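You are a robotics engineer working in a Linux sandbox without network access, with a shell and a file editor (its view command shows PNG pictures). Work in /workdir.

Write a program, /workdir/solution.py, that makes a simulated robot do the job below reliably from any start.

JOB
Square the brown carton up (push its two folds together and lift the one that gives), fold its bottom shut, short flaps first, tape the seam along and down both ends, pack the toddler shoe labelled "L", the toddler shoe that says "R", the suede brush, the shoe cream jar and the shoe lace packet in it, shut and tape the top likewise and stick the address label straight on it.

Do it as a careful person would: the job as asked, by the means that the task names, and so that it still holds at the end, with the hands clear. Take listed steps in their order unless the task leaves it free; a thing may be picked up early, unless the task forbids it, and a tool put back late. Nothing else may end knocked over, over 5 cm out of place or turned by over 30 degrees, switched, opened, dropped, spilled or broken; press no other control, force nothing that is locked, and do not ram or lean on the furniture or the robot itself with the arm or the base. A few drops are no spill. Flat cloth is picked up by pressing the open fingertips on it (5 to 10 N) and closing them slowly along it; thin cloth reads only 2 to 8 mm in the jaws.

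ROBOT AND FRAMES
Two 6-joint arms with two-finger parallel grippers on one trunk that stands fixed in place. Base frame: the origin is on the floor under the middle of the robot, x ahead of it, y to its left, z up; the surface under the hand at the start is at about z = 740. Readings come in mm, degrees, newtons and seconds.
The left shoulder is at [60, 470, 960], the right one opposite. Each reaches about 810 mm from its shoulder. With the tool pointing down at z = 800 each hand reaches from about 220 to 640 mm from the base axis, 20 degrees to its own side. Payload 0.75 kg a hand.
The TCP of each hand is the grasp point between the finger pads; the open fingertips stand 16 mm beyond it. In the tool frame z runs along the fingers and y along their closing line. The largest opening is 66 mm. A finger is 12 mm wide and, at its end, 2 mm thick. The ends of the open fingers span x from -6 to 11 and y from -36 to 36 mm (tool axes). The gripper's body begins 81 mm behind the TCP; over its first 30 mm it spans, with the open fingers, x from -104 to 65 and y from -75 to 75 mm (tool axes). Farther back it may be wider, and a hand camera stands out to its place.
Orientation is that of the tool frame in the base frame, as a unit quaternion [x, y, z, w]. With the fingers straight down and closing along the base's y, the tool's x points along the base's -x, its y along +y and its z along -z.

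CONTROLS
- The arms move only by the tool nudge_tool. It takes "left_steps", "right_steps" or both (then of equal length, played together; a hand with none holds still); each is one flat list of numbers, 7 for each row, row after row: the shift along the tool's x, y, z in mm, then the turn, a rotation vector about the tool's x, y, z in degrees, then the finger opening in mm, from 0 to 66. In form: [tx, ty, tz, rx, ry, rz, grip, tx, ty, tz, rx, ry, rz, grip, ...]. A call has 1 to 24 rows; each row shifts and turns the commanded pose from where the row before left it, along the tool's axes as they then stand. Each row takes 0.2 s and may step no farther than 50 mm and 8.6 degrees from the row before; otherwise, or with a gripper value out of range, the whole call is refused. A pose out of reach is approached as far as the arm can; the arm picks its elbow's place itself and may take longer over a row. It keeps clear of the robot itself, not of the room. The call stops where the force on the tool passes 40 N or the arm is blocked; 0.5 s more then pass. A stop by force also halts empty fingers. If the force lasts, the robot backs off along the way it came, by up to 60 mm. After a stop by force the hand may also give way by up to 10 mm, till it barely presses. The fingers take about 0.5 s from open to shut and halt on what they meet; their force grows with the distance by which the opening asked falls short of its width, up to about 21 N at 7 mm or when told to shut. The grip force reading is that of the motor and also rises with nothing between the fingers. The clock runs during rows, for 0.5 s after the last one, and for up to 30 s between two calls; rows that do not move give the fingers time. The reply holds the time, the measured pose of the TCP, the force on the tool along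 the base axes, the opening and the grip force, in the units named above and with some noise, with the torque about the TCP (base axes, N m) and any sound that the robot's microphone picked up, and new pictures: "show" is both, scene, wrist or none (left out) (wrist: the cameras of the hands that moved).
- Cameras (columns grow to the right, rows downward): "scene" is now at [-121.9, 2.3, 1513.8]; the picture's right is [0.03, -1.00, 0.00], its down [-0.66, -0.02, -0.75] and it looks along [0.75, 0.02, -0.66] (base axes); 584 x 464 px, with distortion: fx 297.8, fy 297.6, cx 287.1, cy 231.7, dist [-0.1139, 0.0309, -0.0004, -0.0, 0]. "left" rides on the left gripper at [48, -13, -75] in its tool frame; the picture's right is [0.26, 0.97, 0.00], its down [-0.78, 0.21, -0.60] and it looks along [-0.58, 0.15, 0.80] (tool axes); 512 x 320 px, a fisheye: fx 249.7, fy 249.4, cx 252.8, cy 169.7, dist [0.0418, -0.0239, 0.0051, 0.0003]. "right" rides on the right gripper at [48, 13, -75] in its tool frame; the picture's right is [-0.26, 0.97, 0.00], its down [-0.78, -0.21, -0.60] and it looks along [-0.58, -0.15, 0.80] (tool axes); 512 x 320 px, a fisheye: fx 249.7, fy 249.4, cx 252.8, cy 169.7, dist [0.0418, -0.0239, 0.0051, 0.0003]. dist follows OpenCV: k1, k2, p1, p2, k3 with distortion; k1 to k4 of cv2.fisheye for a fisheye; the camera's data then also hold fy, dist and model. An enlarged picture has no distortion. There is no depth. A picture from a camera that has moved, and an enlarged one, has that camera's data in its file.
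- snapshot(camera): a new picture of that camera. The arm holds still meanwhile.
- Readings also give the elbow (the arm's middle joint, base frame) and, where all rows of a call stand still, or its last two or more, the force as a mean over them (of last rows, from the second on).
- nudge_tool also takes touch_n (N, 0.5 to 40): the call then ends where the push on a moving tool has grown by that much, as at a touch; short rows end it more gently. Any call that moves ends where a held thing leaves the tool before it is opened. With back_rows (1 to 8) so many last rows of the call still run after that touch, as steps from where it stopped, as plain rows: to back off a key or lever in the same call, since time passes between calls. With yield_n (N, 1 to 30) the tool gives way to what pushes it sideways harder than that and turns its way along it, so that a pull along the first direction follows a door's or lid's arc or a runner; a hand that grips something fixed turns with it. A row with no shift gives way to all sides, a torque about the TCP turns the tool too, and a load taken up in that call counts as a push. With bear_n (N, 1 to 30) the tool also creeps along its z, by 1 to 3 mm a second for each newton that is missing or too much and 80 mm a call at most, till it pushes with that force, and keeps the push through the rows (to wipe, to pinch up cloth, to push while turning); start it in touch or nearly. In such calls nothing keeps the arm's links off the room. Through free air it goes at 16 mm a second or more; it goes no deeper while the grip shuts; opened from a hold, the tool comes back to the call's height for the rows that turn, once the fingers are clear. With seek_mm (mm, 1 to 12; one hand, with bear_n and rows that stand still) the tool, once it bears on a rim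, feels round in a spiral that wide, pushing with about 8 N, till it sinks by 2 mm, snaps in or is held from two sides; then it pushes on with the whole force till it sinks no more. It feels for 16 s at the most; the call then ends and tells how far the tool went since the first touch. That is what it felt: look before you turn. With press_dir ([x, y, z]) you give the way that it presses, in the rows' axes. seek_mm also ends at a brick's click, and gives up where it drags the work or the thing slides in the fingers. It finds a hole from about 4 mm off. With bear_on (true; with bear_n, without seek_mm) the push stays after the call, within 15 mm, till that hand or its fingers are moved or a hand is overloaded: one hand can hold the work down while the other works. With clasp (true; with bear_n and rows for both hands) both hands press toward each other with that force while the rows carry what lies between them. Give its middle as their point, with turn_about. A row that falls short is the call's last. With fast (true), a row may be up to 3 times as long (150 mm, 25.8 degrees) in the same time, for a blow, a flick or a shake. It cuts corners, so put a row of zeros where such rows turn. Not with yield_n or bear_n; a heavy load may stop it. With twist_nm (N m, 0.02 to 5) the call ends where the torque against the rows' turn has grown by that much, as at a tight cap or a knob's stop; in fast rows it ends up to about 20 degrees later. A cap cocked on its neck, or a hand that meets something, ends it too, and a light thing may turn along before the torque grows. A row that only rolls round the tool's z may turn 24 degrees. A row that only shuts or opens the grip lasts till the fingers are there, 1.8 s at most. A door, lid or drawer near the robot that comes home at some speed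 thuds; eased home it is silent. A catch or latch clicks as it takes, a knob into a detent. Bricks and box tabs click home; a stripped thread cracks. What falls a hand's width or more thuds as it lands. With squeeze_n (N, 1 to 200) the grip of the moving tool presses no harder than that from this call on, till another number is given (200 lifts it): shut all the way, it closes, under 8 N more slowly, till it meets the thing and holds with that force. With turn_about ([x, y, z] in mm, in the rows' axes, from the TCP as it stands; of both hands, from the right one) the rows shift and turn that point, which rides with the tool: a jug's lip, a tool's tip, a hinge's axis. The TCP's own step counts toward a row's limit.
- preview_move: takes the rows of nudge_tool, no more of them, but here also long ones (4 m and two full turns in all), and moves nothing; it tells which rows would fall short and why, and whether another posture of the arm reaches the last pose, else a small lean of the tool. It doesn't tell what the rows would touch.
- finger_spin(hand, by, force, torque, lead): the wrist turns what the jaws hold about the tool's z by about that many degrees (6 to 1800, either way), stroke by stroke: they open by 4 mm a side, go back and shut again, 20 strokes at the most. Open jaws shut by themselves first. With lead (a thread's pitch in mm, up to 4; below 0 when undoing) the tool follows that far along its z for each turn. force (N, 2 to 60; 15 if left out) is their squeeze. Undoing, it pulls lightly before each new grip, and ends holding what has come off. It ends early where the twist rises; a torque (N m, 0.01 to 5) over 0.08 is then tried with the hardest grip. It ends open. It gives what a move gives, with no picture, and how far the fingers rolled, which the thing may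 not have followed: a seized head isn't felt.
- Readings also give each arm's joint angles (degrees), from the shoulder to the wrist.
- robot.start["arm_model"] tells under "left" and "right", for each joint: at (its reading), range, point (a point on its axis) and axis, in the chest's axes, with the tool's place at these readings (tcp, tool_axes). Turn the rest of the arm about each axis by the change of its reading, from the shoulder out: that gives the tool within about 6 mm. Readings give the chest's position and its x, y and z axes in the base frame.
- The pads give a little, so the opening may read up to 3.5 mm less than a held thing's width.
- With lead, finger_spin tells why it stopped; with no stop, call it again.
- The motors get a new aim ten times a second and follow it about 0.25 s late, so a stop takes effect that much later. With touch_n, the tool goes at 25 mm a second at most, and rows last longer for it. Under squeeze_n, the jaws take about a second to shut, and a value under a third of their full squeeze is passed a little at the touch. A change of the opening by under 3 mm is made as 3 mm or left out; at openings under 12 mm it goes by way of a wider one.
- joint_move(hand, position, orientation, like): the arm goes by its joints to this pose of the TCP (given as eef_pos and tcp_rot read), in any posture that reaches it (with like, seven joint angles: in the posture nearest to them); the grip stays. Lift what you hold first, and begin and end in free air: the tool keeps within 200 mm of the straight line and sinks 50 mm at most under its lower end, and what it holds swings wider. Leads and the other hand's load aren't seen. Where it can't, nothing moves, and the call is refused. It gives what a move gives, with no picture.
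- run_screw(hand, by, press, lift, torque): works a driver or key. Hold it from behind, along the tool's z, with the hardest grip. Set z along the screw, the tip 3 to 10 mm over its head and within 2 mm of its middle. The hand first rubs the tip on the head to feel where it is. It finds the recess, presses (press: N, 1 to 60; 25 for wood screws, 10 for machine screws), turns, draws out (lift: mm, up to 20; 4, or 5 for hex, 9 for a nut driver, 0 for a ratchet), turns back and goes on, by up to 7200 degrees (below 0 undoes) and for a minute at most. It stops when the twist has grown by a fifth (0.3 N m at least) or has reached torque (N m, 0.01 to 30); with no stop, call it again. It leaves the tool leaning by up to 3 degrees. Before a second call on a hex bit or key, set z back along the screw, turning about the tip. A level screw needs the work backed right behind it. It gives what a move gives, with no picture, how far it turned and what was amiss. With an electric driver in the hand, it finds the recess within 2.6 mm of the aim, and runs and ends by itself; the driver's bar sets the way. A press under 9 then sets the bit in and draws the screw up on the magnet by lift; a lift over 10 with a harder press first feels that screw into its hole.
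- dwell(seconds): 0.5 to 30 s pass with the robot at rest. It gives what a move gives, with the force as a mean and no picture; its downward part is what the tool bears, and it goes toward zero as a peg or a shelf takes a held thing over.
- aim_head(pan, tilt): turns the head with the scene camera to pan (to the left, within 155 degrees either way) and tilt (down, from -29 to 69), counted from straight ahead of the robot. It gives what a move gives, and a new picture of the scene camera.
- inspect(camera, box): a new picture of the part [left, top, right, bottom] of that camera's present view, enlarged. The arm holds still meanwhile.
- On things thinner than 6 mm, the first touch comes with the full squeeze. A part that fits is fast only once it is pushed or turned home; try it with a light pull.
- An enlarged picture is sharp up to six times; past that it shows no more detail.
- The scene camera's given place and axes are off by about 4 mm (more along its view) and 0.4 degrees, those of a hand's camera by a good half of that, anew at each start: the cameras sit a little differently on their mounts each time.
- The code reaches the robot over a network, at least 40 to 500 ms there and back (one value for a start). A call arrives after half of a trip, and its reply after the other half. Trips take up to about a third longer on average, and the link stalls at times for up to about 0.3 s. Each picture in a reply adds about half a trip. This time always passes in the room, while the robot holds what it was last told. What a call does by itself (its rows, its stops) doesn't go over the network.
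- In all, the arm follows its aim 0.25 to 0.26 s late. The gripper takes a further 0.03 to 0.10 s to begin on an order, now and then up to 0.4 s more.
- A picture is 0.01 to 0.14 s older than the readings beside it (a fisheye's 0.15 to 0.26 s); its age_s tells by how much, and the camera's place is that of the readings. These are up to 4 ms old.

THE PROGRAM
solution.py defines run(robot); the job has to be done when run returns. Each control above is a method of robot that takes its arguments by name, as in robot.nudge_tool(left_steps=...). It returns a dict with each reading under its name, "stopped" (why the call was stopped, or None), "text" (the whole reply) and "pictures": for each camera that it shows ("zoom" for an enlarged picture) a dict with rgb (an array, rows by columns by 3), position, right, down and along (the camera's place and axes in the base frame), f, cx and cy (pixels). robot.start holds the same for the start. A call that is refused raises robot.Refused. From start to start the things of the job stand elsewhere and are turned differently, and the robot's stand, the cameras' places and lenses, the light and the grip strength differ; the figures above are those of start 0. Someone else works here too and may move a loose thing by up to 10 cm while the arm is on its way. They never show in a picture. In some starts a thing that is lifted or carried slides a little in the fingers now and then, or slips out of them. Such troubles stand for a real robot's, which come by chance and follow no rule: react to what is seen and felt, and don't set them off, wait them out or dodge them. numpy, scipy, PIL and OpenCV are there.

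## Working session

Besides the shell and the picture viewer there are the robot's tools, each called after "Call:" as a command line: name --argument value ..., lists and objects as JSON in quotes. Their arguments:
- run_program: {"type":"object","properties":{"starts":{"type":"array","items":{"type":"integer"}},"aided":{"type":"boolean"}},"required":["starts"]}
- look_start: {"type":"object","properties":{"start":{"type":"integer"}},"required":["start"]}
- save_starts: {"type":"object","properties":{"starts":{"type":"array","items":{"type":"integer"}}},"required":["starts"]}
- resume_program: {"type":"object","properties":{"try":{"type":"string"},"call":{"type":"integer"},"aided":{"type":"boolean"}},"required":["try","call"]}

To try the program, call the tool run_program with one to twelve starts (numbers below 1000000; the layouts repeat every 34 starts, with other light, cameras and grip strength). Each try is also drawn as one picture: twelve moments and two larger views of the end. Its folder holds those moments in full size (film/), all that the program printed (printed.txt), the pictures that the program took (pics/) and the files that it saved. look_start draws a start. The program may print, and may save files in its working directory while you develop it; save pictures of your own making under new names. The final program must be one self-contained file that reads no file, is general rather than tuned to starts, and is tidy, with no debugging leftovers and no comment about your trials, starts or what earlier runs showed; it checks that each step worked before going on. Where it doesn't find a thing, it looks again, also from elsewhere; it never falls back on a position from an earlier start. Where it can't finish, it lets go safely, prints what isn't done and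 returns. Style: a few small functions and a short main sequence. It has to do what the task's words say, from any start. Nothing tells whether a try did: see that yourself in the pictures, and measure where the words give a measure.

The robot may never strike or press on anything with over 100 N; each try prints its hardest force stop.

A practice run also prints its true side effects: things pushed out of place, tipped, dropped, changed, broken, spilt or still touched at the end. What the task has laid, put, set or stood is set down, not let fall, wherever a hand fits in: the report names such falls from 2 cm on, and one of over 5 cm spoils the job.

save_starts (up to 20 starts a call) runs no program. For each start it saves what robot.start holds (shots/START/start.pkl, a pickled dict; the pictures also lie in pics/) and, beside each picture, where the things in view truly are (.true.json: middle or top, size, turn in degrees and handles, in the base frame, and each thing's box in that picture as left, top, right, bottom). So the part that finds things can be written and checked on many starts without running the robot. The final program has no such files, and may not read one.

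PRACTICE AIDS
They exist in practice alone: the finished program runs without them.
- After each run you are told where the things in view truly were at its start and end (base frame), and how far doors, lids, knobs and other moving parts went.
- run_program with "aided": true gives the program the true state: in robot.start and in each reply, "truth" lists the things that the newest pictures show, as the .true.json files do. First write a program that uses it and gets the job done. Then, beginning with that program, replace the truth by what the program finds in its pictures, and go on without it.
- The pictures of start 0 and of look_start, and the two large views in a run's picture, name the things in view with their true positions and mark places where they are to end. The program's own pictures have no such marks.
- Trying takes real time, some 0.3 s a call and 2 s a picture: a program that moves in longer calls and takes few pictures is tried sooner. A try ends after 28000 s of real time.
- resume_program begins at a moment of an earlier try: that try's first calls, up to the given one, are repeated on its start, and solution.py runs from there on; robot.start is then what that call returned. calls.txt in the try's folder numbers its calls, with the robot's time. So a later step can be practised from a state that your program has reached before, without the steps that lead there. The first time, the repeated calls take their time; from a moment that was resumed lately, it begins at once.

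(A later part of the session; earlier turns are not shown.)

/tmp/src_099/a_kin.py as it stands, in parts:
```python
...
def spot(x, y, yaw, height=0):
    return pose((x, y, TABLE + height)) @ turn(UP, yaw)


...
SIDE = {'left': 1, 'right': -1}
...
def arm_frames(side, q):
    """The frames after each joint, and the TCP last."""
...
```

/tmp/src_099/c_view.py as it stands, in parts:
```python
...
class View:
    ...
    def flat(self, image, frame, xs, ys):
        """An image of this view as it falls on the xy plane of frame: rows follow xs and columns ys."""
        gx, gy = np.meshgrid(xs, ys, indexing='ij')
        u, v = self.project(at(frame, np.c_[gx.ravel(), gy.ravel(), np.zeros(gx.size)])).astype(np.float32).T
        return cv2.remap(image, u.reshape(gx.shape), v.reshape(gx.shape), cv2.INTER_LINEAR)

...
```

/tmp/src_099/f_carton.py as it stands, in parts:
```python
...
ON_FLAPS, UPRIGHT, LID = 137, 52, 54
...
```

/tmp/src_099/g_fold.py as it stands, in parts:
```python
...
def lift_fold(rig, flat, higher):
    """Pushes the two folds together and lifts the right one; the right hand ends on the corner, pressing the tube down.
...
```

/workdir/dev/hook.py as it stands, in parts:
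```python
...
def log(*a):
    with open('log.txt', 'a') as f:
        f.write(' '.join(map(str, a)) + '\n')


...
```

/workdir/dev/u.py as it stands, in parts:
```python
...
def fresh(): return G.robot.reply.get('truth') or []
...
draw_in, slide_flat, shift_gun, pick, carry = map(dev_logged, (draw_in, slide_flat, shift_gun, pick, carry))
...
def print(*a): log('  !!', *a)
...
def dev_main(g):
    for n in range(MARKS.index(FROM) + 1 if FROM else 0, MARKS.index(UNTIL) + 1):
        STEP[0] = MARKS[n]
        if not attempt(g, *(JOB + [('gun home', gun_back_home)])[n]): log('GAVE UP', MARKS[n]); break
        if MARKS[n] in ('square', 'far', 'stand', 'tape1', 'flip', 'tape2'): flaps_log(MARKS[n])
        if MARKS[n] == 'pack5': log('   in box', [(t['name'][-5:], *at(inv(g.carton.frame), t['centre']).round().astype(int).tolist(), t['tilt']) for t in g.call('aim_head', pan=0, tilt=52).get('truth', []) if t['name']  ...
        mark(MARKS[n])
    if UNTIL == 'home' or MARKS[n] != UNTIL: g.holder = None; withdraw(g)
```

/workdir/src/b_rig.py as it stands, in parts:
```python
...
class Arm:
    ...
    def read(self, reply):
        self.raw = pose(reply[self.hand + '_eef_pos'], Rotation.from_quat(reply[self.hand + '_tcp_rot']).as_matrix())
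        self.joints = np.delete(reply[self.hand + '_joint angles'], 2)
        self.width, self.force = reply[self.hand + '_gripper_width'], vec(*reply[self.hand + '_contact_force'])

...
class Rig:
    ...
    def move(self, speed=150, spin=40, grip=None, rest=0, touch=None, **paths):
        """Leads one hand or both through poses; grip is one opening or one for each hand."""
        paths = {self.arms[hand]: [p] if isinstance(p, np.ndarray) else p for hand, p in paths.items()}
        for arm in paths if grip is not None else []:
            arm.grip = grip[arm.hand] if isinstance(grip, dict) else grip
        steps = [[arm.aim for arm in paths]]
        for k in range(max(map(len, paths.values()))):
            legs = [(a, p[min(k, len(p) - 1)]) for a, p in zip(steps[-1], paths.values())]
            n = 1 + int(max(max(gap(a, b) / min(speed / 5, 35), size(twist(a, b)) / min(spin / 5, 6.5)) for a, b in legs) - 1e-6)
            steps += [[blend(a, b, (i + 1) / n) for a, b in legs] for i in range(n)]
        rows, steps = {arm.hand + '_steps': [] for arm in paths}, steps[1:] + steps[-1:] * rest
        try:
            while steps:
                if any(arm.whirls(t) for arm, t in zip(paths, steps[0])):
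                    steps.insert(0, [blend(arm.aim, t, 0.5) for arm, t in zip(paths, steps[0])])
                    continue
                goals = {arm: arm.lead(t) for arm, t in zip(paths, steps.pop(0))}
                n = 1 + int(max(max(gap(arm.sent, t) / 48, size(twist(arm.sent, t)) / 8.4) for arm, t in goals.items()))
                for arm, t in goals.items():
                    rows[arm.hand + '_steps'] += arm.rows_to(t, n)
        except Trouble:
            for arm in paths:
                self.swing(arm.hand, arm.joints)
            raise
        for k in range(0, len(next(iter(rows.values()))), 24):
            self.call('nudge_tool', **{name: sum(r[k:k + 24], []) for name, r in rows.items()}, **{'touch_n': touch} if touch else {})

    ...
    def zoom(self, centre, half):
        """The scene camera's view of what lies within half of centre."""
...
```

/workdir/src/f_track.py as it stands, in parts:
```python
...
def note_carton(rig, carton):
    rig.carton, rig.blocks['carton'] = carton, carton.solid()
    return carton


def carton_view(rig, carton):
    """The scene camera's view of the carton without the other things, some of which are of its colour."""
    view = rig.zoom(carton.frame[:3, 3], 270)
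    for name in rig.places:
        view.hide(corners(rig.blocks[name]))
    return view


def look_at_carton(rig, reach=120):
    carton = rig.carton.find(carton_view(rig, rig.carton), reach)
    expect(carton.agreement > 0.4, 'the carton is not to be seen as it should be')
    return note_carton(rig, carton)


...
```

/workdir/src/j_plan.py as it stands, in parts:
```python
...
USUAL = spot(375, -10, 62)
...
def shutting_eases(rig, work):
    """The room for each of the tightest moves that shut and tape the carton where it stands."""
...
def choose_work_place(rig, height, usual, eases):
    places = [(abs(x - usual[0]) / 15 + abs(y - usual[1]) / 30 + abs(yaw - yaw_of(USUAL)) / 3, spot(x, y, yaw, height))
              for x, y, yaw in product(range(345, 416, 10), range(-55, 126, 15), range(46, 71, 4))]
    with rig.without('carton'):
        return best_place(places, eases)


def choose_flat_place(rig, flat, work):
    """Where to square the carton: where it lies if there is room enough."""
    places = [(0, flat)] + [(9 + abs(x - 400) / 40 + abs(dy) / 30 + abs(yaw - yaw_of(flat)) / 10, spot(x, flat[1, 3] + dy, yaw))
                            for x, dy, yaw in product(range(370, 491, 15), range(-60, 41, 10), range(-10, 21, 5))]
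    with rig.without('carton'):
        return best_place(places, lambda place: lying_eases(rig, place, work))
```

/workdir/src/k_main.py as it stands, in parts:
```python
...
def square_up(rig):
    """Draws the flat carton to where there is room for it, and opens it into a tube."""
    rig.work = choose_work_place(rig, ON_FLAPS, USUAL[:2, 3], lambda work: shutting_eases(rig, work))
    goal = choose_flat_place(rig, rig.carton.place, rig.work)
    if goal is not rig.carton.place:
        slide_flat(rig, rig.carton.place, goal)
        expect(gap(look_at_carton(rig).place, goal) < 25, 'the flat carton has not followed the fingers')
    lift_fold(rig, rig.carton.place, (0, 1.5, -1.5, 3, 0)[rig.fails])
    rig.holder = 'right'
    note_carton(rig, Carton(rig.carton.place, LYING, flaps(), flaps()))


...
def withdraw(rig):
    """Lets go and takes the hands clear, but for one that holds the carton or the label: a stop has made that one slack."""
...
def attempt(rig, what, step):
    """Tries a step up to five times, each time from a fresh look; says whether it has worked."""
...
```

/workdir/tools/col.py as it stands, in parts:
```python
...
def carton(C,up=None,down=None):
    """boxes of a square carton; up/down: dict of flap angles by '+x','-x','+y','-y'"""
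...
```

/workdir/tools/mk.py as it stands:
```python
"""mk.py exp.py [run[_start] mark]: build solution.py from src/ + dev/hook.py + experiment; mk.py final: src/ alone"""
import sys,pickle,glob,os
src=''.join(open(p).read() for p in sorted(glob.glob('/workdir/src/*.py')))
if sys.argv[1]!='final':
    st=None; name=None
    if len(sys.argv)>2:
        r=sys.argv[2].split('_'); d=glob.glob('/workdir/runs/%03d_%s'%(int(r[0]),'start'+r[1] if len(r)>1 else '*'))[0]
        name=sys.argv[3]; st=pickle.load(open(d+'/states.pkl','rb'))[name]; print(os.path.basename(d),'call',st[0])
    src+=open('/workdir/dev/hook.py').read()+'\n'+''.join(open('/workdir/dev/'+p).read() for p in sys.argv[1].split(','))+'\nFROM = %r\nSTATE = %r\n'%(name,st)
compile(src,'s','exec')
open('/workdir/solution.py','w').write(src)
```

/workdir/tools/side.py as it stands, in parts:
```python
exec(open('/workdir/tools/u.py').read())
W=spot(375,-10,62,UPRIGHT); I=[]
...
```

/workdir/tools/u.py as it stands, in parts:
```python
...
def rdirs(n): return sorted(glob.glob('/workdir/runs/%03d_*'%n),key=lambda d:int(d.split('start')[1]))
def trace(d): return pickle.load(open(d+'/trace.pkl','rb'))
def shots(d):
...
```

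```bash
cd /workdir && grep -E "^  (!| )f|!!|>" runs/101_start146/log.txt | sed -e "s/\['//g; s/'\]//g; s/', '/:/g" | cut -c1-110 | head -24; cat > /tmp/sq.py <<'E'
exec(open('/workdir/tools/u.py').read())
# each try at lifting the fold: table contact heights, deviation at the squeeze, outcome
for n in map(int,sys.argv[1:]):
  for d in rdirs(n):
    if not os.path.exists(d+'/trace.pkl'): continue
    T=trace(d)
    for i,e in enumerate(T):
        if e.get('tag')=='carton_view' and i>3 and 'lift_fold' in T[i-1]['at'] and T[i-1]['name']=='nudge_tool' and 'lift_fold' in T[i-3]['at']:
            o=[]
            for x in T[i-3:i]:
                for h,side in SIDE.items():
                    q=np.delete(x['r'][h+'_joint angles'],2); off=(arm_frames(side,q)[-1]-arm_frames(side,x['q'][h])[-1])[:3,3]
                    o.append('%s z%.1f y%+d z%+.1f'%(h[0],x['aim'][h][2,3],off[1],off[2]))
            ok='withdraw' not in T[i+2]['at']
            print(os.path.basename(d),'OK ' if ok else 'BAD',' '.join(o[:2]),'|',' '.join(o[2:4]),'|',*[s[s.index('y'):] for s in o[4:]],'x%d y%d'%tuple(T[i-1]['aim']['left'][:2,3]))
E
python3 /tmp/sq.py 99 100 101
```

```text
  !f _run_code:survey a 0.69 (443 -4 0) moved 111 err 
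   f survey:look_at_carton a 0.71 (442 -5 0) moved 0 err 
   f survey:unmoved a 0.69 (440 0 0) moved 0 err 
   f lift_fold:unmoved a 0.68 (440 0 0) moved 0 err 
  !f lift_fold:opened a 0.45 (425 -24 0) moved 36 err  [0 0 0 0] sh -71.4
  !! Trouble while trying to square the carton up: the folds do not give
  !f _run_code:look_at_carton a 0.67 (440 -13 0) moved 13 err 
  !f lift_fold:unmoved a 0.66 (440 26 1) moved 40 err 
  !! Trouble while trying to square the carton up: the carton has been moved
  !f _run_code:look_at_carton a 0.67 (440 6 0) moved 19 err 
  !f lift_fold:unmoved a 0.69 (440 -13 0) moved 20 err 
  !! Trouble while trying to square the carton up: the carton has been moved
   f _run_code:look_at_carton a 0.66 (440 -13 0) moved 0 err 
  !f lift_fold:unmoved a 0.66 (440 11 0) moved 25 err 
  !! Trouble while trying to square the carton up: the carton has been moved
  !f _run_code:look_at_carton a 0.67 (440 -13 0) moved 25 err 
  !f lift_fold:unmoved a 0.66 (440 11 0) moved 25 err 
  !! Trouble while trying to square the carton up: the carton has been moved
099_start39 OK  l z751.6 y+0 z+3.9 r z760.6 y+3 z+2.3 | l z755.6 y+1 z+0.3 r z773.3 y-5 z-2.2 | y+6 z+0.7 y-7 z-2.0 x428 y334
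099_start39 OK  l z783.2 y+1 z-1.6 r z931.0 y-2 z+10.8 | l z783.2 y+1 z-1.9 r z897.8 y+3 z+43.1 | y-1 z-0.6 y+2 z+43.4 x429 y415
099_start53 OK  l z751.6 y+0 z+1.4 r z760.6 y+0 z+3.3 | l z753.1 y+1 z+0.2 r z774.5 y-4 z-2.1 | y+9 z-0.9 y-4 z-2.0 x439 y117
099_start53 OK  l z780.9 y+2 z-2.2 r z931.2 y+0 z+11.3 | l z780.9 y+3 z-2.7 r z906.2 y+9 z+36.2 | y-1 z-1.1 y+9 z+36.2 x456 y199
099_start62 OK  l z751.6 y+0 z+4.0 r z760.6 y-1 z+1.0 | l z755.5 y+0 z+0.5 r z772.4 y-5 z-0.6 | y+5 z+0.7 y-6 z-0.8 x413 y332
099_start62 OK  l z783.1 y+0 z-2.5 r z931.0 y-2 z+11.5 | l z783.1 y+0 z-2.5 r z898.0 y+5 z+42.5 | y+1 z-0.9 y+4 z+42.9 x415 y412
099_start73 OK  l z751.6 y+0 z+3.1 r z760.6 y+0 z+0.9 | l z755.1 y+0 z+0.1 r z772.2 y-7 z-0.9 | y+7 z-0.3 y-7 z+0.1 x429 y333
099_start73 OK  l z782.6 y+0 z-2.1 r z931.0 y-3 z+11.0 | l z782.6 y+1 z-3.3 r z897.8 y+5 z+43.8 | y-1 z-1.7 y+4 z+42.9 x431 y415
099_start86 OK  l z751.6 y+1 z+1.8 r z760.6 y+0 z+4.0 | l z753.8 y+3 z+0.6 r z775.1 y-3 z-2.0 | y+8 z+0.4 y-4 z-0.9 x459 y133
099_start86 OK  l z781.5 y+1 z-2.9 r z931.2 y+0 z+12.3 | l z781.5 y+2 z-2.2 r z905.3 y+9 z+37.1 | y+0 z-1.0 y+9 z+37.8 x477 y215
099_start97 OK  l z751.6 y+0 z+4.3 r z760.6 y-1 z+2.3 | l z755.5 y+0 z+0.4 r z773.4 y-7 z-2.0 | y+4 z+0.3 y-8 z-1.8 x393 y342
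099_start97 OK  l z783.1 y+0 z-2.5 r z931.0 y-1 z+12.7 | l z783.1 y+0 z-2.8 r z898.6 y+6 z+44.2 | y+0 z-0.7 y+6 z+43.3 x394 y422
100_start96 OK  l z751.6 y+1 z+4.1 r z760.6 y-2 z+1.7 | l z755.7 y+3 z-0.1 r z773.2 y-3 z-2.1 | y+9 z-0.3 y-6 z-0.8 x485 y303
100_start96 OK  l z783.2 y+1 z-1.6 r z931.0 y-1 z+12.0 | l z783.2 y+2 z-1.7 r z898.1 y+5 z+43.3 | y+0 z-0.7 y+4 z+43.9 x500 y385
100_start131 OK  l z751.6 y+1 z+3.8 r z760.6 y+0 z+1.1 | l z755.7 y+3 z+0.2 r z772.2 y-3 z-0.3 | y+7 z+0.0 y-6 z-2.8 x395 y324
100_start131 OK  l z751.6 y+0 z+4.0 r z760.6 y+0 z+1.5 | l z755.3 y+0 z+0.7 r z771.2 y-6 z-2.5 | y+4 z+0.3 y-6 z+1.3 x387 y355
100_start131 OK  l z782.9 y+0 z-2.4 r z931.0 y-2 z+11.6 | l z782.9 y+1 z-2.0 r z898.1 y+5 z+43.1 | y+0 z+0.6 y+5 z+43.6 x388 y435
101_start136 OK  l z751.6 y+0 z+4.1 r z760.6 y+0 z+2.7 | l z755.4 y+1 z+0.2 r z774.2 y-5 z-2.0 | y+9 z+0.1 y-6 z-2.3 x466 y222
101_start136 OK  l z783.1 y+1 z-1.0 r z931.1 y+0 z+12.0 | l z783.1 y+1 z-1.0 r z901.6 y+9 z+40.0 | y+0 z-1.2 y+9 z+40.9 x478 y304
101_start137 OK  l z751.6 y+0 z+3.3 r z760.6 y-1 z+3.2 | l z755.5 y+2 z-0.1 r z774.8 y-6 z-0.7 | y+7 z-2.0 y-7 z-0.5 x414 y171
101_start137 OK  l z783.4 y+1 z-1.6 r z931.0 y+1 z+12.3 | l z783.4 y+2 z-0.4 r z903.6 y+10 z+38.1 | y+0 z-3.3 y+10 z+39.0 x409 y253
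101_start139 OK  l z751.6 y+0 z+3.4 r z760.6 y+0 z+3.5 | l z754.8 y+0 z+0.6 r z775.0 y-6 z-0.6 | y+4 z-0.4 y-8 z-0.4 x402 y190
101_start139 OK  l z782.6 y+1 z-1.5 r z931.0 y+0 z+11.8 | l z782.6 y+1 z-0.9 r z903.2 y+11 z+38.5 | y+0 z-1.0 y+10 z+38.8 x396 y271
101_start140 BAD l z751.6 y+1 z+2.3 r z760.6 y+0 z+2.3 | l z754.4 y+0 z+0.6 r z773.7 y+0 z-0.9 | y-2 z+3.4 y+0 z+1.2 x381 y165
101_start140 BAD l z751.6 y+0 z+2.3 r z760.6 y+0 z+3.0 | l z754.4 y+0 z+0.4 r z775.3 y+0 z-1.3 | y+0 z+3.4 y+0 z+0.5 x383 y155
101_start140 OK  l z751.6 y+0 z+2.8 r z760.6 y-2 z+3.1 | l z754.2 y+0 z+0.7 r z772.4 y-4 z-1.1 | y+5 z-1.4 y-7 z+0.0 x385 y153
101_start140 OK  l z782.2 y+1 z-0.9 r z930.9 y+0 z+12.1 | l z782.2 y+1 z+0.5 r z905.1 y+8 z+37.1 | y+0 z-0.8 y+8 z+36.5 x373 y233
101_start142 OK  l z751.6 y+0 z+4.1 r z760.6 y+0 z+1.0 | l z756.0 y+2 z+0.5 r z771.9 y-3 z-2.0 | y+7 z-1.6 y-4 z+0.3 x380 y153
101_start142 OK  l z783.9 y+0 z-0.4 r z931.1 y+0 z+10.8 | l z783.9 y+0 z+0.1 r z906.2 y+11 z+35.1 | y+1 z-2.6 y+10 z+35.3 x383 y234
101_start144 OK  l z751.6 y+1 z+3.1 r z760.6 y+0 z+2.4 | l z754.4 y+2 z+0.4 r z773.6 y-5 z-1.2 | y+6 z+0.5 y-7 z-0.5 x413 y262
101_start144 OK  l z782.1 y+0 z-0.5 r z931.0 y-1 z+12.8 | l z782.1 y+0 z+0.2 r z900.5 y+7 z+41.5 | y-1 z+0.2 y+7 z+41.7 x407 y343
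101_start146 BAD l z751.6 y+0 z+4.3 r z760.6 y+1 z+4.4 | l z755.7 y+0 z+1.3 r z775.6 y+0 z+0.9 | y-1 z+4.7 y+0 z+0.3 x428 y130
101_start147 OK  l z751.6 y+0 z+3.4 r z760.6 y+1 z+2.1 | l z755.0 y+1 z-0.1 r z773.2 y-5 z+0.4 | y+9 z+0.1 y-10 z-2.5 x479 y280
101_start147 OK  l z782.6 y+1 z+0.7 r z931.0 y-3 z+11.5 | l z782.6 y+1 z+1.5 r z898.3 y+4 z+42.7 | y+0 z+0.2 y+4 z+43.1 x480 y362
101_start149 OK  l z751.6 y+0 z+2.0 r z760.6 y+0 z+1.8 | l z754.0 y+0 z+1.1 r z772.8 y-5 z+0.1 | y+5 z+1.1 y-6 z-0.0 x432 y281
101_start149 OK  l z781.7 y+1 z+0.6 r z931.1 y-1 z+11.7 | l z781.7 y+1 z+0.6 r z899.9 y+7 z+41.4 | y-1 z-0.1 y+6 z+41.4 x433 y362
101_start151 BAD l z751.6 y-1 z+2.8 r z760.6 y+0 z+3.7 | l z754.2 y-2 z+0.3 r z774.8 y-3 z+0.7 | y-1 z+3.9 y-1 z+0.6 x376 y199
101_start151 BAD l z751.6 y+1 z+2.1 r z760.6 y+0 z+3.3 | l z753.9 y+0 z+0.3 r z776.3 y-3 z+1.4 | y-1 z+5.5 y-1 z-0.6 x381 y190
101_start151 OK  l z751.6 y+0 z+2.3 r z760.6 y+1 z+3.5 | l z753.8 y+0 z+0.7 r z773.3 y-5 z+0.1 | y+2 z+0.1 y-10 z-0.8 x382 y190
101_start151 OK  l z781.8 y+0 z-0.3 r z930.8 y-1 z+12.8 | l z781.8 y+0 z-0.2 r z903.2 y+8 z+39.8 | y+0 z-1.5 y+6 z+39.1 x362 y268
```

```bash
cd /workdir; cat dev/x8.py dev/x7.py dev/x6.py | cut -c1-200 | head -50; cat src/d_cal.py | sed -n 1,60p
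```

```text
UNTIL = 'square'
UNTIL = 'tape1'
BLADE = vec(129.5, -27.5, 0)
def roll(rig, work, keys, speed=40, force=0, f=roll):
    for key in keys:
        rig.heard = ''; f(rig, work, [key], speed, force); tell(rig, work, key)
CUT = [(140, -44, 64), (138, -44, 48), (138, -44, 32), (132, -44, 32), (126, -44, 32), (126, -44, 22), (120, -44, 22), (140, -44, 22), (165, -10, 25), (150, 60, 15), (60, 70, 10)]
def attempt(rig, what, step):
    step(rig); return True
def stepwise(g, W, keys, step=11):
    for key in keys:
        last = getattr(g, 'key', key); n = 1 + int(size(vec(*key)[:2] - last[:2]) / step)
        for i in range(n):
            k = vec(*last) + (vec(*key) - last) * (i + 1) / n
            g.heard.clear(); g.move(right=gun_at(W, *k) @ g.hold, speed=30, spin=20)
            a = g.right; G_ = inv(W) @ a.tcp @ inv(g.hold); r = at(G_, ROLLER) - (0, 0, LID)
            log('  ', k.round(), 'at', r, 't6 %.2f' % (a.raw[:3, 2] @ g.robot.last['right_wrist_torque']), 'dq1 %.1f' % (a.joints - a.q)[0], 'q', a.q[[2, 4]].round(), 'w', a.width, ' '.join(g.heard).r
        g.key = key
def st_x(g):
    W = g.high
    stepwise(g, W, [(-150, -10, -22)]); g.settle('right'); stepwise(g, W, [(-122, -10, -22)], 99)
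    stepwise(g, W, [(-72, -8, -22), (-72, -30, -22), (-72, 10, -22)]); stepwise(g, W, [(-135, -5, -12), (-132, 22, 4), (-100, 18, 11)], 99)
    stepwise(g, W, [(-98, -6, 11), (-15, -6, 12)], 45); g.zoom(W[:3, 3], 170)
    beside = lambda h: W @ point((55, -10, LID + h), 185, 30, 180)
    g.move(left=[raised(g.left.aim, 35), beside(25)]); g.move(left=beside(-14), speed=40)
    stepwise(g, W, [(108, -6, 13)], 45); stepwise(g, W, [(126, 2, 30), (146, 8, 50), (142, 0, 78)], 99)
    stepwise(g, W, [(102, 0, 80), (100, -20, 80)], 8); stepwise(g, W, CUT, 99); true_work(g, W, 'taped')
    g.move(left=[beside(40), shifted(beside(120), 140 * W[:3, 0])])
    put_gun(g, g.gun, W, g.hold); true_work(g, W, 'taped')
    t = W @ point((-60, -185, 60), 20, 55); g.go('right', [t]); g.snap('right')
def dev_main(g):
    st_x(g)


# ---------------------------------------------------------------- the flat carton, and what it tells of arms and cameras

CARD = (22, 48), 0.22, 0.3


def lens(side):
    """The hand camera in the tool frame."""
    return move_by(48, -13 * side, -75) @ turn(UP, 90 - 15 * side) @ turn(AHEAD, -36.7)


def hide_fingers(view, side, width):
    tool = view.pose @ inv(lens(side))
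    for s in (1, -1):
        view.hide(at(tool, np.vstack([np.linspace((x * 9, s * (width / 2 + y * 5 - 3), 19), (x * 24, s * (width / 2 + y * 45 - 3), -75), 12)
                                      for x in (-1, 1) for y in (0, 1)])))


def flat_box(flat):
    return box(flat, (-137, -290, 0), (137, 120, 14))


def flat_edges():
    """Points on the upper flaps' edges of the flat carton, the way out at each, and which of them belong to its outline."""
    rows = []
    for s in (1, -1):
        rows += [(s * 136.9, y, s, 0, 1) for y in np.linspace(-280, -60, 12)]
        rows += [(s * x, y, 0, out, outline) for x in np.linspace(60, 120, 5)
                 for y, out, outline in ((-287.1, -1, 1), (117.5, 1, 1), (-52.8, 1, 0), (-47.2, -1, 0))]
    rows += [(129.5, y, 1, 0, 2) for y in np.linspace(-40, 110, 8)] + [(-129.5, y, -1, 0, 2) for y in np.linspace(-40, 110, 8)]
    x, y, dx, dy, outline = np.transpose(rows)
    return np.c_[x, y, np.interp(y, (-50, 120), (13.7, 7.7))], np.c_[dx, dy, 0 * x], outline


def match_flat(view, flat, reach):
    points, out, outline = flat_edges()
    outer = at(flat, points + out), at(flat, points + np.cross(UP, out))
    clear = at(flat, points)[:, 0] > (215 if view.fisheye else 255)
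    if reach > 6:
        pixels, normal, found = find_edges(view, cv2.GaussianBlur(view.colour(*CARD), (0, 0), 1), at(flat, points), outer, reach, 0.4)
        return pixels, normal, found & clear & (outline > 0)
    pixels, normal, found = find_edges(view, cv2.GaussianBlur(view.rgb[..., 0] / 255, (0, 0), 0.6), at(flat, points), outer, reach, 0.07)
    return pixels, normal, found & clear & (outline < 2)


def calibrate(rig, flat, shots):
    """Fits the joints' zeros, the cameras' mounts and the flat carton's pose to pictures of it: (arm or None, joints, view)."""
    spread = np.r_[np.tile(np.r_[[0.5] * 3, [2.5] * 3, [1.5] * 6, [0.2] * 3], 2), 3, 3, 4, [0.3] * 3, 30, 30, 5]
    mount = lambda x: pose(x[:3], from_rotvec(x[3:]))
    home, points = vec(10, 0, 105, 0, 75, 0), flat_edges()[0]

    def apply(z):
        x = z * spread
        for arm, y in zip(rig.arms.values(), (x[:15], x[15:30])):
            arm.zero, arm.mount = y[:6], mount(y[9:])
            arm.shift = y[6:9] + (arm_frames(arm.side, home)[-1] - arm_frames(arm.side, home + y[:6])[-1])[:3, 3]
        rig.head_mount = mount(x[30:36])
        for arm, joints, view in shots:
            view.pose = arm.error(joints) @ view.given @ arm.mount if arm else view.given @ rig.head_mount
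```

```bash
cd /workdir && cat > dev/n4.py <<'E'
def opened(rig, flat, a):
    rig.zoom(flat[:3, 3], 270); T = {t['name'][13:]: t for t in fresh() if t['name'].startswith('brown carton')}
    r = rig.right; RES.append('%s/%s y%d' % (T.get('left wall', {}).get('now'), T.get('', {}).get('tilt'), (r.tcp - r.aim)[1, 3])); return False
RES = []
def unmoved(rig): pass
def dev_main(g):
    attempt(g, '', survey); g.work = choose_work_place(g, ON_FLAPS, USUAL[:2, 3], lambda work: shutting_eases(g, work))
    for h in (-2, -4, -6, -8, 0, 2):
        try:
            g.zoom(g.carton.place[:3, 3], 270); T = {t['name'][13:]: t for t in fresh() if t['name'].startswith('brown carton')}
            if '' in T: g.carton.place = spot(*T['']['centre'][:2], T['']['yaw'] + 90); note_carton(g, g.carton)
            goal = choose_flat_place(g, g.carton.place, g.work)
            if goal is not g.carton.place:
                slide_flat(g, g.carton.place, goal); look_at_carton(g)
            lift_fold(g, g.carton.place, h)
        except Trouble as e: log('R', h, RES, str(e)[:30]); RES.clear(); withdraw(g)
E
python3 tools/mk.py u.py,n4.py
```

```text
(no output)
```

Call:
run_program --starts '[140,146,151,142]' --aided true

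```text
start 140: the program ran to its end; ended at 286 s after 139 calls; force stops 0; side effects: none; picture: runs/105_start140/film.png
truly, at the start (base frame, mm): brown carton middle [379.0, 73.0, 742.0], turned -84.0 degrees; toddler shoe middle [437.0, 443.0, 762.0], turned 31.0 degrees; brown carton inside top [335.0, 69.0, 828.0], turned -84.0 degrees; toddler shoe middle [357.0, 272.0, 762.0], turned 12.0 degrees; suede brush middle [537.0, 288.0, 754.0], turned -42.0 degrees; shoe cream jar middle [568.0, 186.0, 759.0], turned 160.0 degrees; shoe lace packet middle [672.0, 328.0, 751.0], turned 176.0 degrees; address label middle [438.0, -504.0, 815.0], turned -74.0 degrees; brown carton back bottom flap middle [304.0, -105.0, 752.0], turned to 0.0 degrees (shut 90.0, open 0.0); brown carton front bottom flap middle [286.0, 63.0, 742.0], turned to 0.0 degrees (shut 90.0, open 0.0); brown carton back wall middle [397.0, -96.0, 752.0], turned to 178.0 degrees (shut 90.0, open 0.0); brown carton left bottom flap middle [286.0, 99.0, 749.0], turned to 0.0 degrees (shut 90.0, open 0.0); brown carton left wall middle [375.0, 108.0, 749.0], turned to 2.0 degrees (shut 90.0, open 0.0); brown carton left top flap middle [465.0, 118.0, 749.0], turned to 0.0 degrees (shut 90.0, open 0.0); brown carton back top flap middle [490.0, -86.0, 752.0], turned to 0.0 degrees (shut 90.0, open 0.0); brown carton front top flap middle [473.0, 83.0, 742.0], turned to 0.0 degrees (shut 90.0, open 0.0)
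truly, at the end (base frame, mm): brown carton middle [401.0, 60.0, 742.0], turned -85.0 degrees; toddler shoe middle [437.0, 443.0, 762.0], turned 31.0 degrees; brown carton inside top [357.0, 56.0, 828.0], turned -85.0 degrees; toddler shoe middle [357.0, 275.0, 762.0], turned 12.0 degrees; suede brush middle [537.0, 288.0, 754.0], turned -42.0 degrees; shoe cream jar middle [568.0, 186.0, 759.0], turned 160.0 degrees; shoe lace packet middle [672.0, 328.0, 751.0], turned 176.0 degrees; address label middle [438.0, -504.0, 815.0], turned -74.0 degrees; label feeder middle [463.0, -497.0, 777.0], turned -74.0 degrees; red tape gun middle [543.0, -316.0, 769.0], turned 2.0 degrees
truly, parts that move: brown carton back bottom flap turns from 90 (shut) to 0 (open) degrees: 0 at the start, 0 to 0 on the way, 0 at the end; brown carton front bottom flap turns from 90 (shut) to 0 (open) degrees: 0 at the start, 0 to 0.1 on the way, 0.1 at the end; brown carton back wall turns from 90 (shut) to 0 (open) degrees: 178 at the start, 149.6 to 178 on the way, 178 at the end; brown carton left bottom flap turns from 90 (shut) to 0 (open) degrees: 0 at the start, 0 to 0 on the way, 0 at the end; brown carton left wall turns from 90 (shut) to 0 (open) degrees: 2 at the start, 2 to 30.4 on the way, 2 at the end; brown carton left top flap turns from 90 (shut) to 0 (open) degrees: 0 at the start, 0 to 0 on the way, 0 at the end; brown carton back top flap turns from 90 (shut) to 0 (open) degrees: 0 at the start, 0 to 0 on the way, 0 at the end; brown carton front top flap turns from 90 (shut) to 0 (open) degrees: 0 at the start, 0 to 0.1 on the way, 0.1 at the end

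start 146: the program ran to its end; ended at 225 s after 136 calls; force stops 1, the hardest at 45 N; side effects: none; picture: runs/105_start146/film.png
truly, at the start (base frame, mm): brown carton middle [441.0, 0.0, 742.0], turned -90.0 degrees; toddler shoe middle [371.0, 285.0, 762.0], turned 0.0 degrees; brown carton inside top [396.0, 0.0, 828.0], turned -90.0 degrees; toddler shoe middle [371.0, 195.0, 762.0], turned 0.0 degrees; suede brush middle [623.0, 100.0, 754.0], turned 63.0 degrees; shoe cream jar middle [675.0, 202.0, 759.0], turned -39.0 degrees; shoe lace packet middle [554.0, 365.0, 751.0], turned -57.0 degrees; address label middle [511.0, -550.0, 815.0], turned -90.0 degrees; brown carton back bottom flap middle [347.0, -170.0, 752.0], turned to 0.0 degrees (shut 90.0, open 0.0); brown carton back wall middle [441.0, -170.0, 752.0], turned to 178.0 degrees (shut 90.0, open 0.0); brown carton front bottom flap middle [347.0, 0.0, 742.0], turned to 0.0 degrees (shut 90.0, open 0.0); brown carton left bottom flap middle [351.0, 35.0, 749.0], turned to 0.0 degrees (shut 90.0, open 0.0); brown carton left wall middle [441.0, 35.0, 749.0], turned to 2.0 degrees (shut 90.0, open 0.0); brown carton back top flap middle [535.0, -170.0, 752.0], turned to 0.0 degrees (shut 90.0, open 0.0); brown carton left top flap middle [531.0, 35.0, 749.0], turned to 0.0 degrees (shut 90.0, open 0.0); brown carton front top flap middle [535.0, 0.0, 742.0], turned to 0.0 degrees (shut 90.0, open 0.0)
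truly, at the end (base frame, mm): brown carton middle [420.0, 23.0, 742.0], turned -92.0 degrees; toddler shoe middle [371.0, 285.0, 762.0], turned 0.0 degrees; brown carton inside top [376.0, 25.0, 828.0], turned -92.0 degrees; toddler shoe middle [374.0, 192.0, 762.0], turned 0.0 degrees; suede brush middle [623.0, 100.0, 754.0], turned 63.0 degrees; shoe cream jar middle [675.0, 202.0, 759.0], turned -39.0 degrees; shoe lace packet middle [554.0, 365.0, 751.0], turned -57.0 degrees; address label middle [511.0, -550.0, 815.0], turned -90.0 degrees; red tape gun middle [456.0, -398.0, 769.0], turned 5.0 degrees; label feeder middle [537.0, -550.0, 777.0], turned -90.0 degrees; fan grille middle [448.0, 708.0, 752.0], turned -90.0 degrees; timer knob middle [533.0, 658.0, 750.0], turned -140.0 degrees
truly, parts that move: brown carton back bottom flap turns from 90 (shut) to 0 (open) degrees: 0 at the start, 0 to 0 on the way, 0 at the end; brown carton back wall turns from 90 (shut) to 0 (open) degrees: 178 at the start, 147.4 to 178 on the way, 174.1 at the end; brown carton front bottom flap turns from 90 (shut) to 0 (open) degrees: 0 at the start, 0 to 0.6 on the way, 0.4 at the end; brown carton left bottom flap turns from 90 (shut) to 0 (open) degrees: 0 at the start, -0.1 to 0 on the way, -0.1 at the end; brown carton left wall turns from 90 (shut) to 0 (open) degrees: 2 at the start, 2 to 32.6 on the way, 5.9 at the end; brown carton back top flap turns from 90 (shut) to 0 (open) degrees: 0 at the start, 0 to 0 on the way, 0 at the end; brown carton left top flap turns from 90 (shut) to 0 (open) degrees: 0 at the start, 0 to 0 on the way, 0 at the end; brown carton front top flap turns from 90 (shut) to 0 (open) degrees: 0 at the start, 0 to 0.1 on the way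, 0.1 at the end

start 151: the program ran to its end; ended at 212 s after 132 calls; force stops 0; side effects: none; picture: runs/105_start151/film.png
truly, at the start (base frame, mm): brown carton middle [421.0, 76.0, 742.0], turned -75.0 degrees; toddler shoe middle [454.0, 350.0, 762.0], turned -2.0 degrees; brown carton inside top [378.0, 64.0, 828.0], turned -75.0 degrees; toddler shoe middle [429.0, 449.0, 762.0], turned -6.0 degrees; suede brush middle [308.0, 328.0, 754.0], turned -126.0 degrees; shoe cream jar middle [618.0, 338.0, 759.0], turned -11.0 degrees; shoe lace packet middle [612.0, 244.0, 751.0], turned -119.0 degrees; address label middle [552.0, -480.0, 815.0], turned -88.0 degrees; brown carton back bottom flap middle [374.0, -112.0, 752.0], turned to 0.0 degrees (shut 90.0, open 0.0); brown carton front bottom flap middle [331.0, 52.0, 742.0], turned to 0.0 degrees (shut 90.0, open 0.0); brown carton left bottom flap middle [325.0, 87.0, 749.0], turned to 0.0 degrees (shut 90.0, open 0.0); brown carton back wall middle [465.0, -88.0, 752.0], turned to 178.0 degrees (shut 90.0, open 0.0); brown carton left wall middle [412.0, 110.0, 749.0], turned to 2.0 degrees (shut 90.0, open 0.0); brown carton back top flap middle [556.0, -64.0, 752.0], turned to 0.0 degrees (shut 90.0, open 0.0); brown carton front top flap middle [512.0, 100.0, 742.0], turned to 0.0 degrees (shut 90.0, open 0.0); brown carton left top flap middle [499.0, 133.0, 749.0], turned to 0.0 degrees (shut 90.0, open 0.0)
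truly, at the end (base frame, mm): brown carton middle [428.0, 126.0, 742.0], turned -80.0 degrees; toddler shoe middle [454.0, 350.0, 762.0], turned -2.0 degrees; brown carton inside top [384.0, 118.0, 828.0], turned -80.0 degrees; toddler shoe middle [429.0, 449.0, 762.0], turned -6.0 degrees; suede brush middle [308.0, 328.0, 754.0], turned -126.0 degrees; shoe cream jar middle [618.0, 338.0, 759.0], turned -11.0 degrees; shoe lace packet middle [612.0, 244.0, 751.0], turned -119.0 degrees; address label middle [552.0, -480.0, 815.0], turned -88.0 degrees; label feeder middle [578.0, -479.0, 777.0], turned -88.0 degrees
truly, parts that move: brown carton back bottom flap turns from 90 (shut) to 0 (open) degrees: 0 at the start, 0 to 0 on the way, 0 at the end; brown carton front bottom flap turns from 90 (shut) to 0 (open) degrees: 0 at the start, 0 to 1.6 on the way, 0.8 at the end; brown carton left bottom flap turns from 90 (shut) to 0 (open) degrees: 0 at the start, -0.5 to 0 on the way, -0.5 at the end; brown carton back wall turns from 90 (shut) to 0 (open) degrees: 178 at the start, 149.7 to 178 on the way, 173.5 at the end; brown carton left wall turns from 90 (shut) to 0 (open) degrees: 2 at the start, 2 to 30.3 on the way, 6.5 at the end; brown carton back top flap turns from 90 (shut) to 0 (open) degrees: 0 at the start, 0 to 0 on the way, 0 at the end; brown carton front top flap turns from 90 (shut) to 0 (open) degrees: 0 at the start, 0 to 0 on the way, 0 at the end; brown carton left top flap turns from 90 (shut) to 0 (open) degrees: 0 at the start, 0 to 0 on the way, 0 at the end

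start 142: the program ran to its end; ended at 238 s after 141 calls; force stops 0; side effects: none; picture: runs/105_start142/film.png
truly, at the start (base frame, mm): brown carton middle [395.0, 34.0, 742.0], turned -105.0 degrees; toddler shoe middle [336.0, 232.0, 762.0], turned -6.0 degrees; brown carton inside top [352.0, 46.0, 828.0], turned -105.0 degrees; toddler shoe middle [511.0, 263.0, 762.0], turned 8.0 degrees; suede brush middle [564.0, 72.0, 754.0], turned 70.0 degrees; shoe cream jar middle [409.0, 382.0, 759.0], turned -106.0 degrees; shoe lace packet middle [690.0, 264.0, 751.0], turned 150.0 degrees; address label middle [557.0, -560.0, 815.0], turned -104.0 degrees; brown carton left wall middle [404.0, 68.0, 749.0], turned to 2.0 degrees (shut 90.0, open 0.0); brown carton left bottom flap middle [317.0, 91.0, 749.0], turned to 0.0 degrees (shut 90.0, open 0.0); brown carton back bottom flap middle [261.0, -106.0, 752.0], turned to 0.0 degrees (shut 90.0, open 0.0); brown carton back wall middle [352.0, -130.0, 752.0], turned to 178.0 degrees (shut 90.0, open 0.0); brown carton left top flap middle [491.0, 45.0, 749.0], turned to 0.0 degrees (shut 90.0, open 0.0); brown carton front bottom flap middle [304.0, 58.0, 742.0], turned to 0.0 degrees (shut 90.0, open 0.0); brown carton back top flap middle [442.0, -154.0, 752.0], turned to 0.0 degrees (shut 90.0, open 0.0); brown carton front top flap middle [486.0, 11.0, 742.0], turned to 0.0 degrees (shut 90.0, open 0.0)
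truly, at the end (base frame, mm): brown carton middle [398.0, 79.0, 742.0], turned -93.0 degrees; toddler shoe middle [336.0, 233.0, 762.0], turned -5.0 degrees; brown carton inside top [353.0, 81.0, 828.0], turned -93.0 degrees; toddler shoe middle [511.0, 263.0, 762.0], turned 8.0 degrees; suede brush middle [564.0, 72.0, 754.0], turned 71.0 degrees; shoe cream jar middle [409.0, 382.0, 759.0], turned -106.0 degrees; shoe lace packet middle [690.0, 264.0, 751.0], turned 150.0 degrees; address label middle [557.0, -560.0, 815.0], turned -104.0 degrees; red tape gun middle [443.0, -360.0, 769.0], turned 16.0 degrees; fan grille middle [398.0, 708.0, 752.0], turned -90.0 degrees; timer knob middle [483.0, 658.0, 750.0], turned -140.0 degrees; label feeder middle [582.0, -567.0, 777.0], turned -104.0 degrees; shoe nozzle middle [534.0, 731.0, 789.0], turned -82.0 degrees
truly, parts that move: brown carton left wall turns from 90 (shut) to 0 (open) degrees: 2 at the start, 2 to 30.6 on the way, 2 at the end; brown carton left bottom flap turns from 90 (shut) to 0 (open) degrees: 0 at the start, 0 to 0 on the way, 0 at the end; brown carton back bottom flap turns from 90 (shut) to 0 (open) degrees: 0 at the start, 0 to 0 on the way, 0 at the end; brown carton back wall turns from 90 (shut) to 0 (open) degrees: 178 at the start, 149.5 to 178 on the way, 178 at the end; brown carton left top flap turns from 90 (shut) to 0 (open) degrees: 0 at the start, 0 to 0 on the way, 0 at the end; brown carton front bottom flap turns from 90 (shut) to 0 (open) degrees: 0 at the start, 0 to 0.1 on the way, 0.1 at the end; brown carton back top flap turns from 90 (shut) to 0 (open) degrees: 0 at the start, 0 to 0 on the way, 0 at the end; brown carton front top flap turns from 90 (shut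) to 0 (open) degrees: 0 at the start, 0 to 0.2 on the way, 0.2 at the end
```

```bash
cd /workdir && for d in runs/105_*; do echo $d; grep -E "^R|STOP|FAIL" $d/log.txt | cut -c1-100 | sed 's/the folds do not give//' | tr '\n' ' '; echo; done; sed -n 60,125p src/d_cal.py
```

```text
runs/105_start140
R -2 ['28.7/0 y-7']  R -4 ['30.4/0 y-5']  R -6 ['22.0/5 y-4']  R -8 ['24.9/4 y-4']  R 0 ['28.7/0 y-6']  R 2 ['2.1/0 y0']  
runs/105_start142
R -2 ['28.4/0 y-6']  R -4 ['23.0/5 y-4']  R -6 ['18.8/7 y-2']  R -8 ['22.4/5 y-2']  R 0 ['30.6/0 y-5']  R 2 ['5.5/0 y0']  
runs/105_start146
R -2 ['28.7/1 y-6']     #62 STOP ['_run_code', 'dev_main', 'lift_fold', 'move'] stopped in row 3 (left hand): the force o R -4 [] stopped in row 3 (left hand):  R -6 ['31.6/1 y-4']  R -8 ['30.8/0 y-4']  R 0 ['32.6/1 y-4']  R 2 ['29.9/0 y-6']  
runs/105_start151
R -2 ['2.0/0 y-2']  R -4 ['25.6/3 y-12']  R -6 ['30.3/1 y-9']  R -8 ['25.1/2 y-7']  R 0 ['29.2/0 y-9']  R 2 ['30.3/0 y-8']  
            view.pose = arm.error(joints) @ view.given @ arm.mount if arm else view.given @ rig.head_mount
        return flat @ move_by(*x[36:38]) @ turn(UP, x[38])

    def residual(z):
        placed = at(apply(z), points)
        return np.concatenate([misfit(view, placed, e) for (_, _, view), e in zip(shots, edges)])

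    z = np.zeros(len(spread))
    for reach in (45, 25, 12, 5, 3, 2):
        edges = [match_flat(view, apply(z), reach) for _, _, view in shots]
        z = improve(residual, z, reach / 3)
    expect(np.median(abs(residual(z))) < 0.8, 'the pictures of the flat carton do not agree')
    return apply(z)


def peering(side, target, far, hand):
    """The hand, turned as it is, at the place from which its camera sees the target that far off, above the fingers."""
    return shifted(hand, target - at(hand @ lens(side), (0, -0.2 * far, far)))


def looking(side, target, far, az, el, roll):
    return peering(side, target, far, point((0, 0, 0), bearing(target - shoulder(side)) + az * side, el, roll * side))


class Flat:
    """Where the carton lies while it is flat: its frame is the middle of its front wall."""

    def __init__(self, place, agreement=1):
        self.place, self.agreement = place, agreement

    @property
    def frame(self):
        return self.place @ move_by(0, -85, 10)

    def boxes(self):
        return [flat_box(self.place)]

    solid = boxes

    def find(self, view, reach):
        """The flat carton as the view shows it, within reach of where it was."""
        x, y = self.place[:2, 3]
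        outline, window = [prism(oblong(272, 405, 0, -85), 12)], (x - reach, x + reach, y - reach, y + reach)
        agreement, guess = likely_places(view, view.colour(*CARD), outline, window, range(-39, 46, 3), 5)[0]
        placed, z = lambda z: guess @ move_by(*z[:2] * 20) @ turn(UP, z[2] * 5), np.zeros(3)
        for reach in (12, 8, 5, 3):
            edges = match_flat(view, placed(z), reach)
            z = improve(lambda z: misfit(view, at(placed(z), flat_edges()[0]), edges), z, reach / 3)
        return Flat(placed(z), agreement)


def survey_flat(rig, flat):
    """Looks at the flat carton with all three cameras, from wrist postures that differ widely."""
    shots = [(None, None, rig.zoom(at(flat, (0, -85, 10)), 240))]
    for hand, side in SIDE.items():
        for az, el, roll in ((0, 88, 0), (-30, 70, 70), (10, 52, 140), (30, 70, -70), (-10, 52, -140)):
            poses = (looking(side, at(flat, (0, y * side - 85, 12)), 240, az, el - lower, roll) for y in (40, 90, 140) for lower in (0, 12, 24))
            for t in list(filter(lambda t: room(side, [t]) > 8 and t[2, 3] > 855, poses))[:1]:
                rig.go(hand, [t])
                shots.append((rig.arms[hand], rig.arms[hand].joints, rig.snap(hand)))
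        rig.park(hand)
    return calibrate(rig, flat, shots)
```

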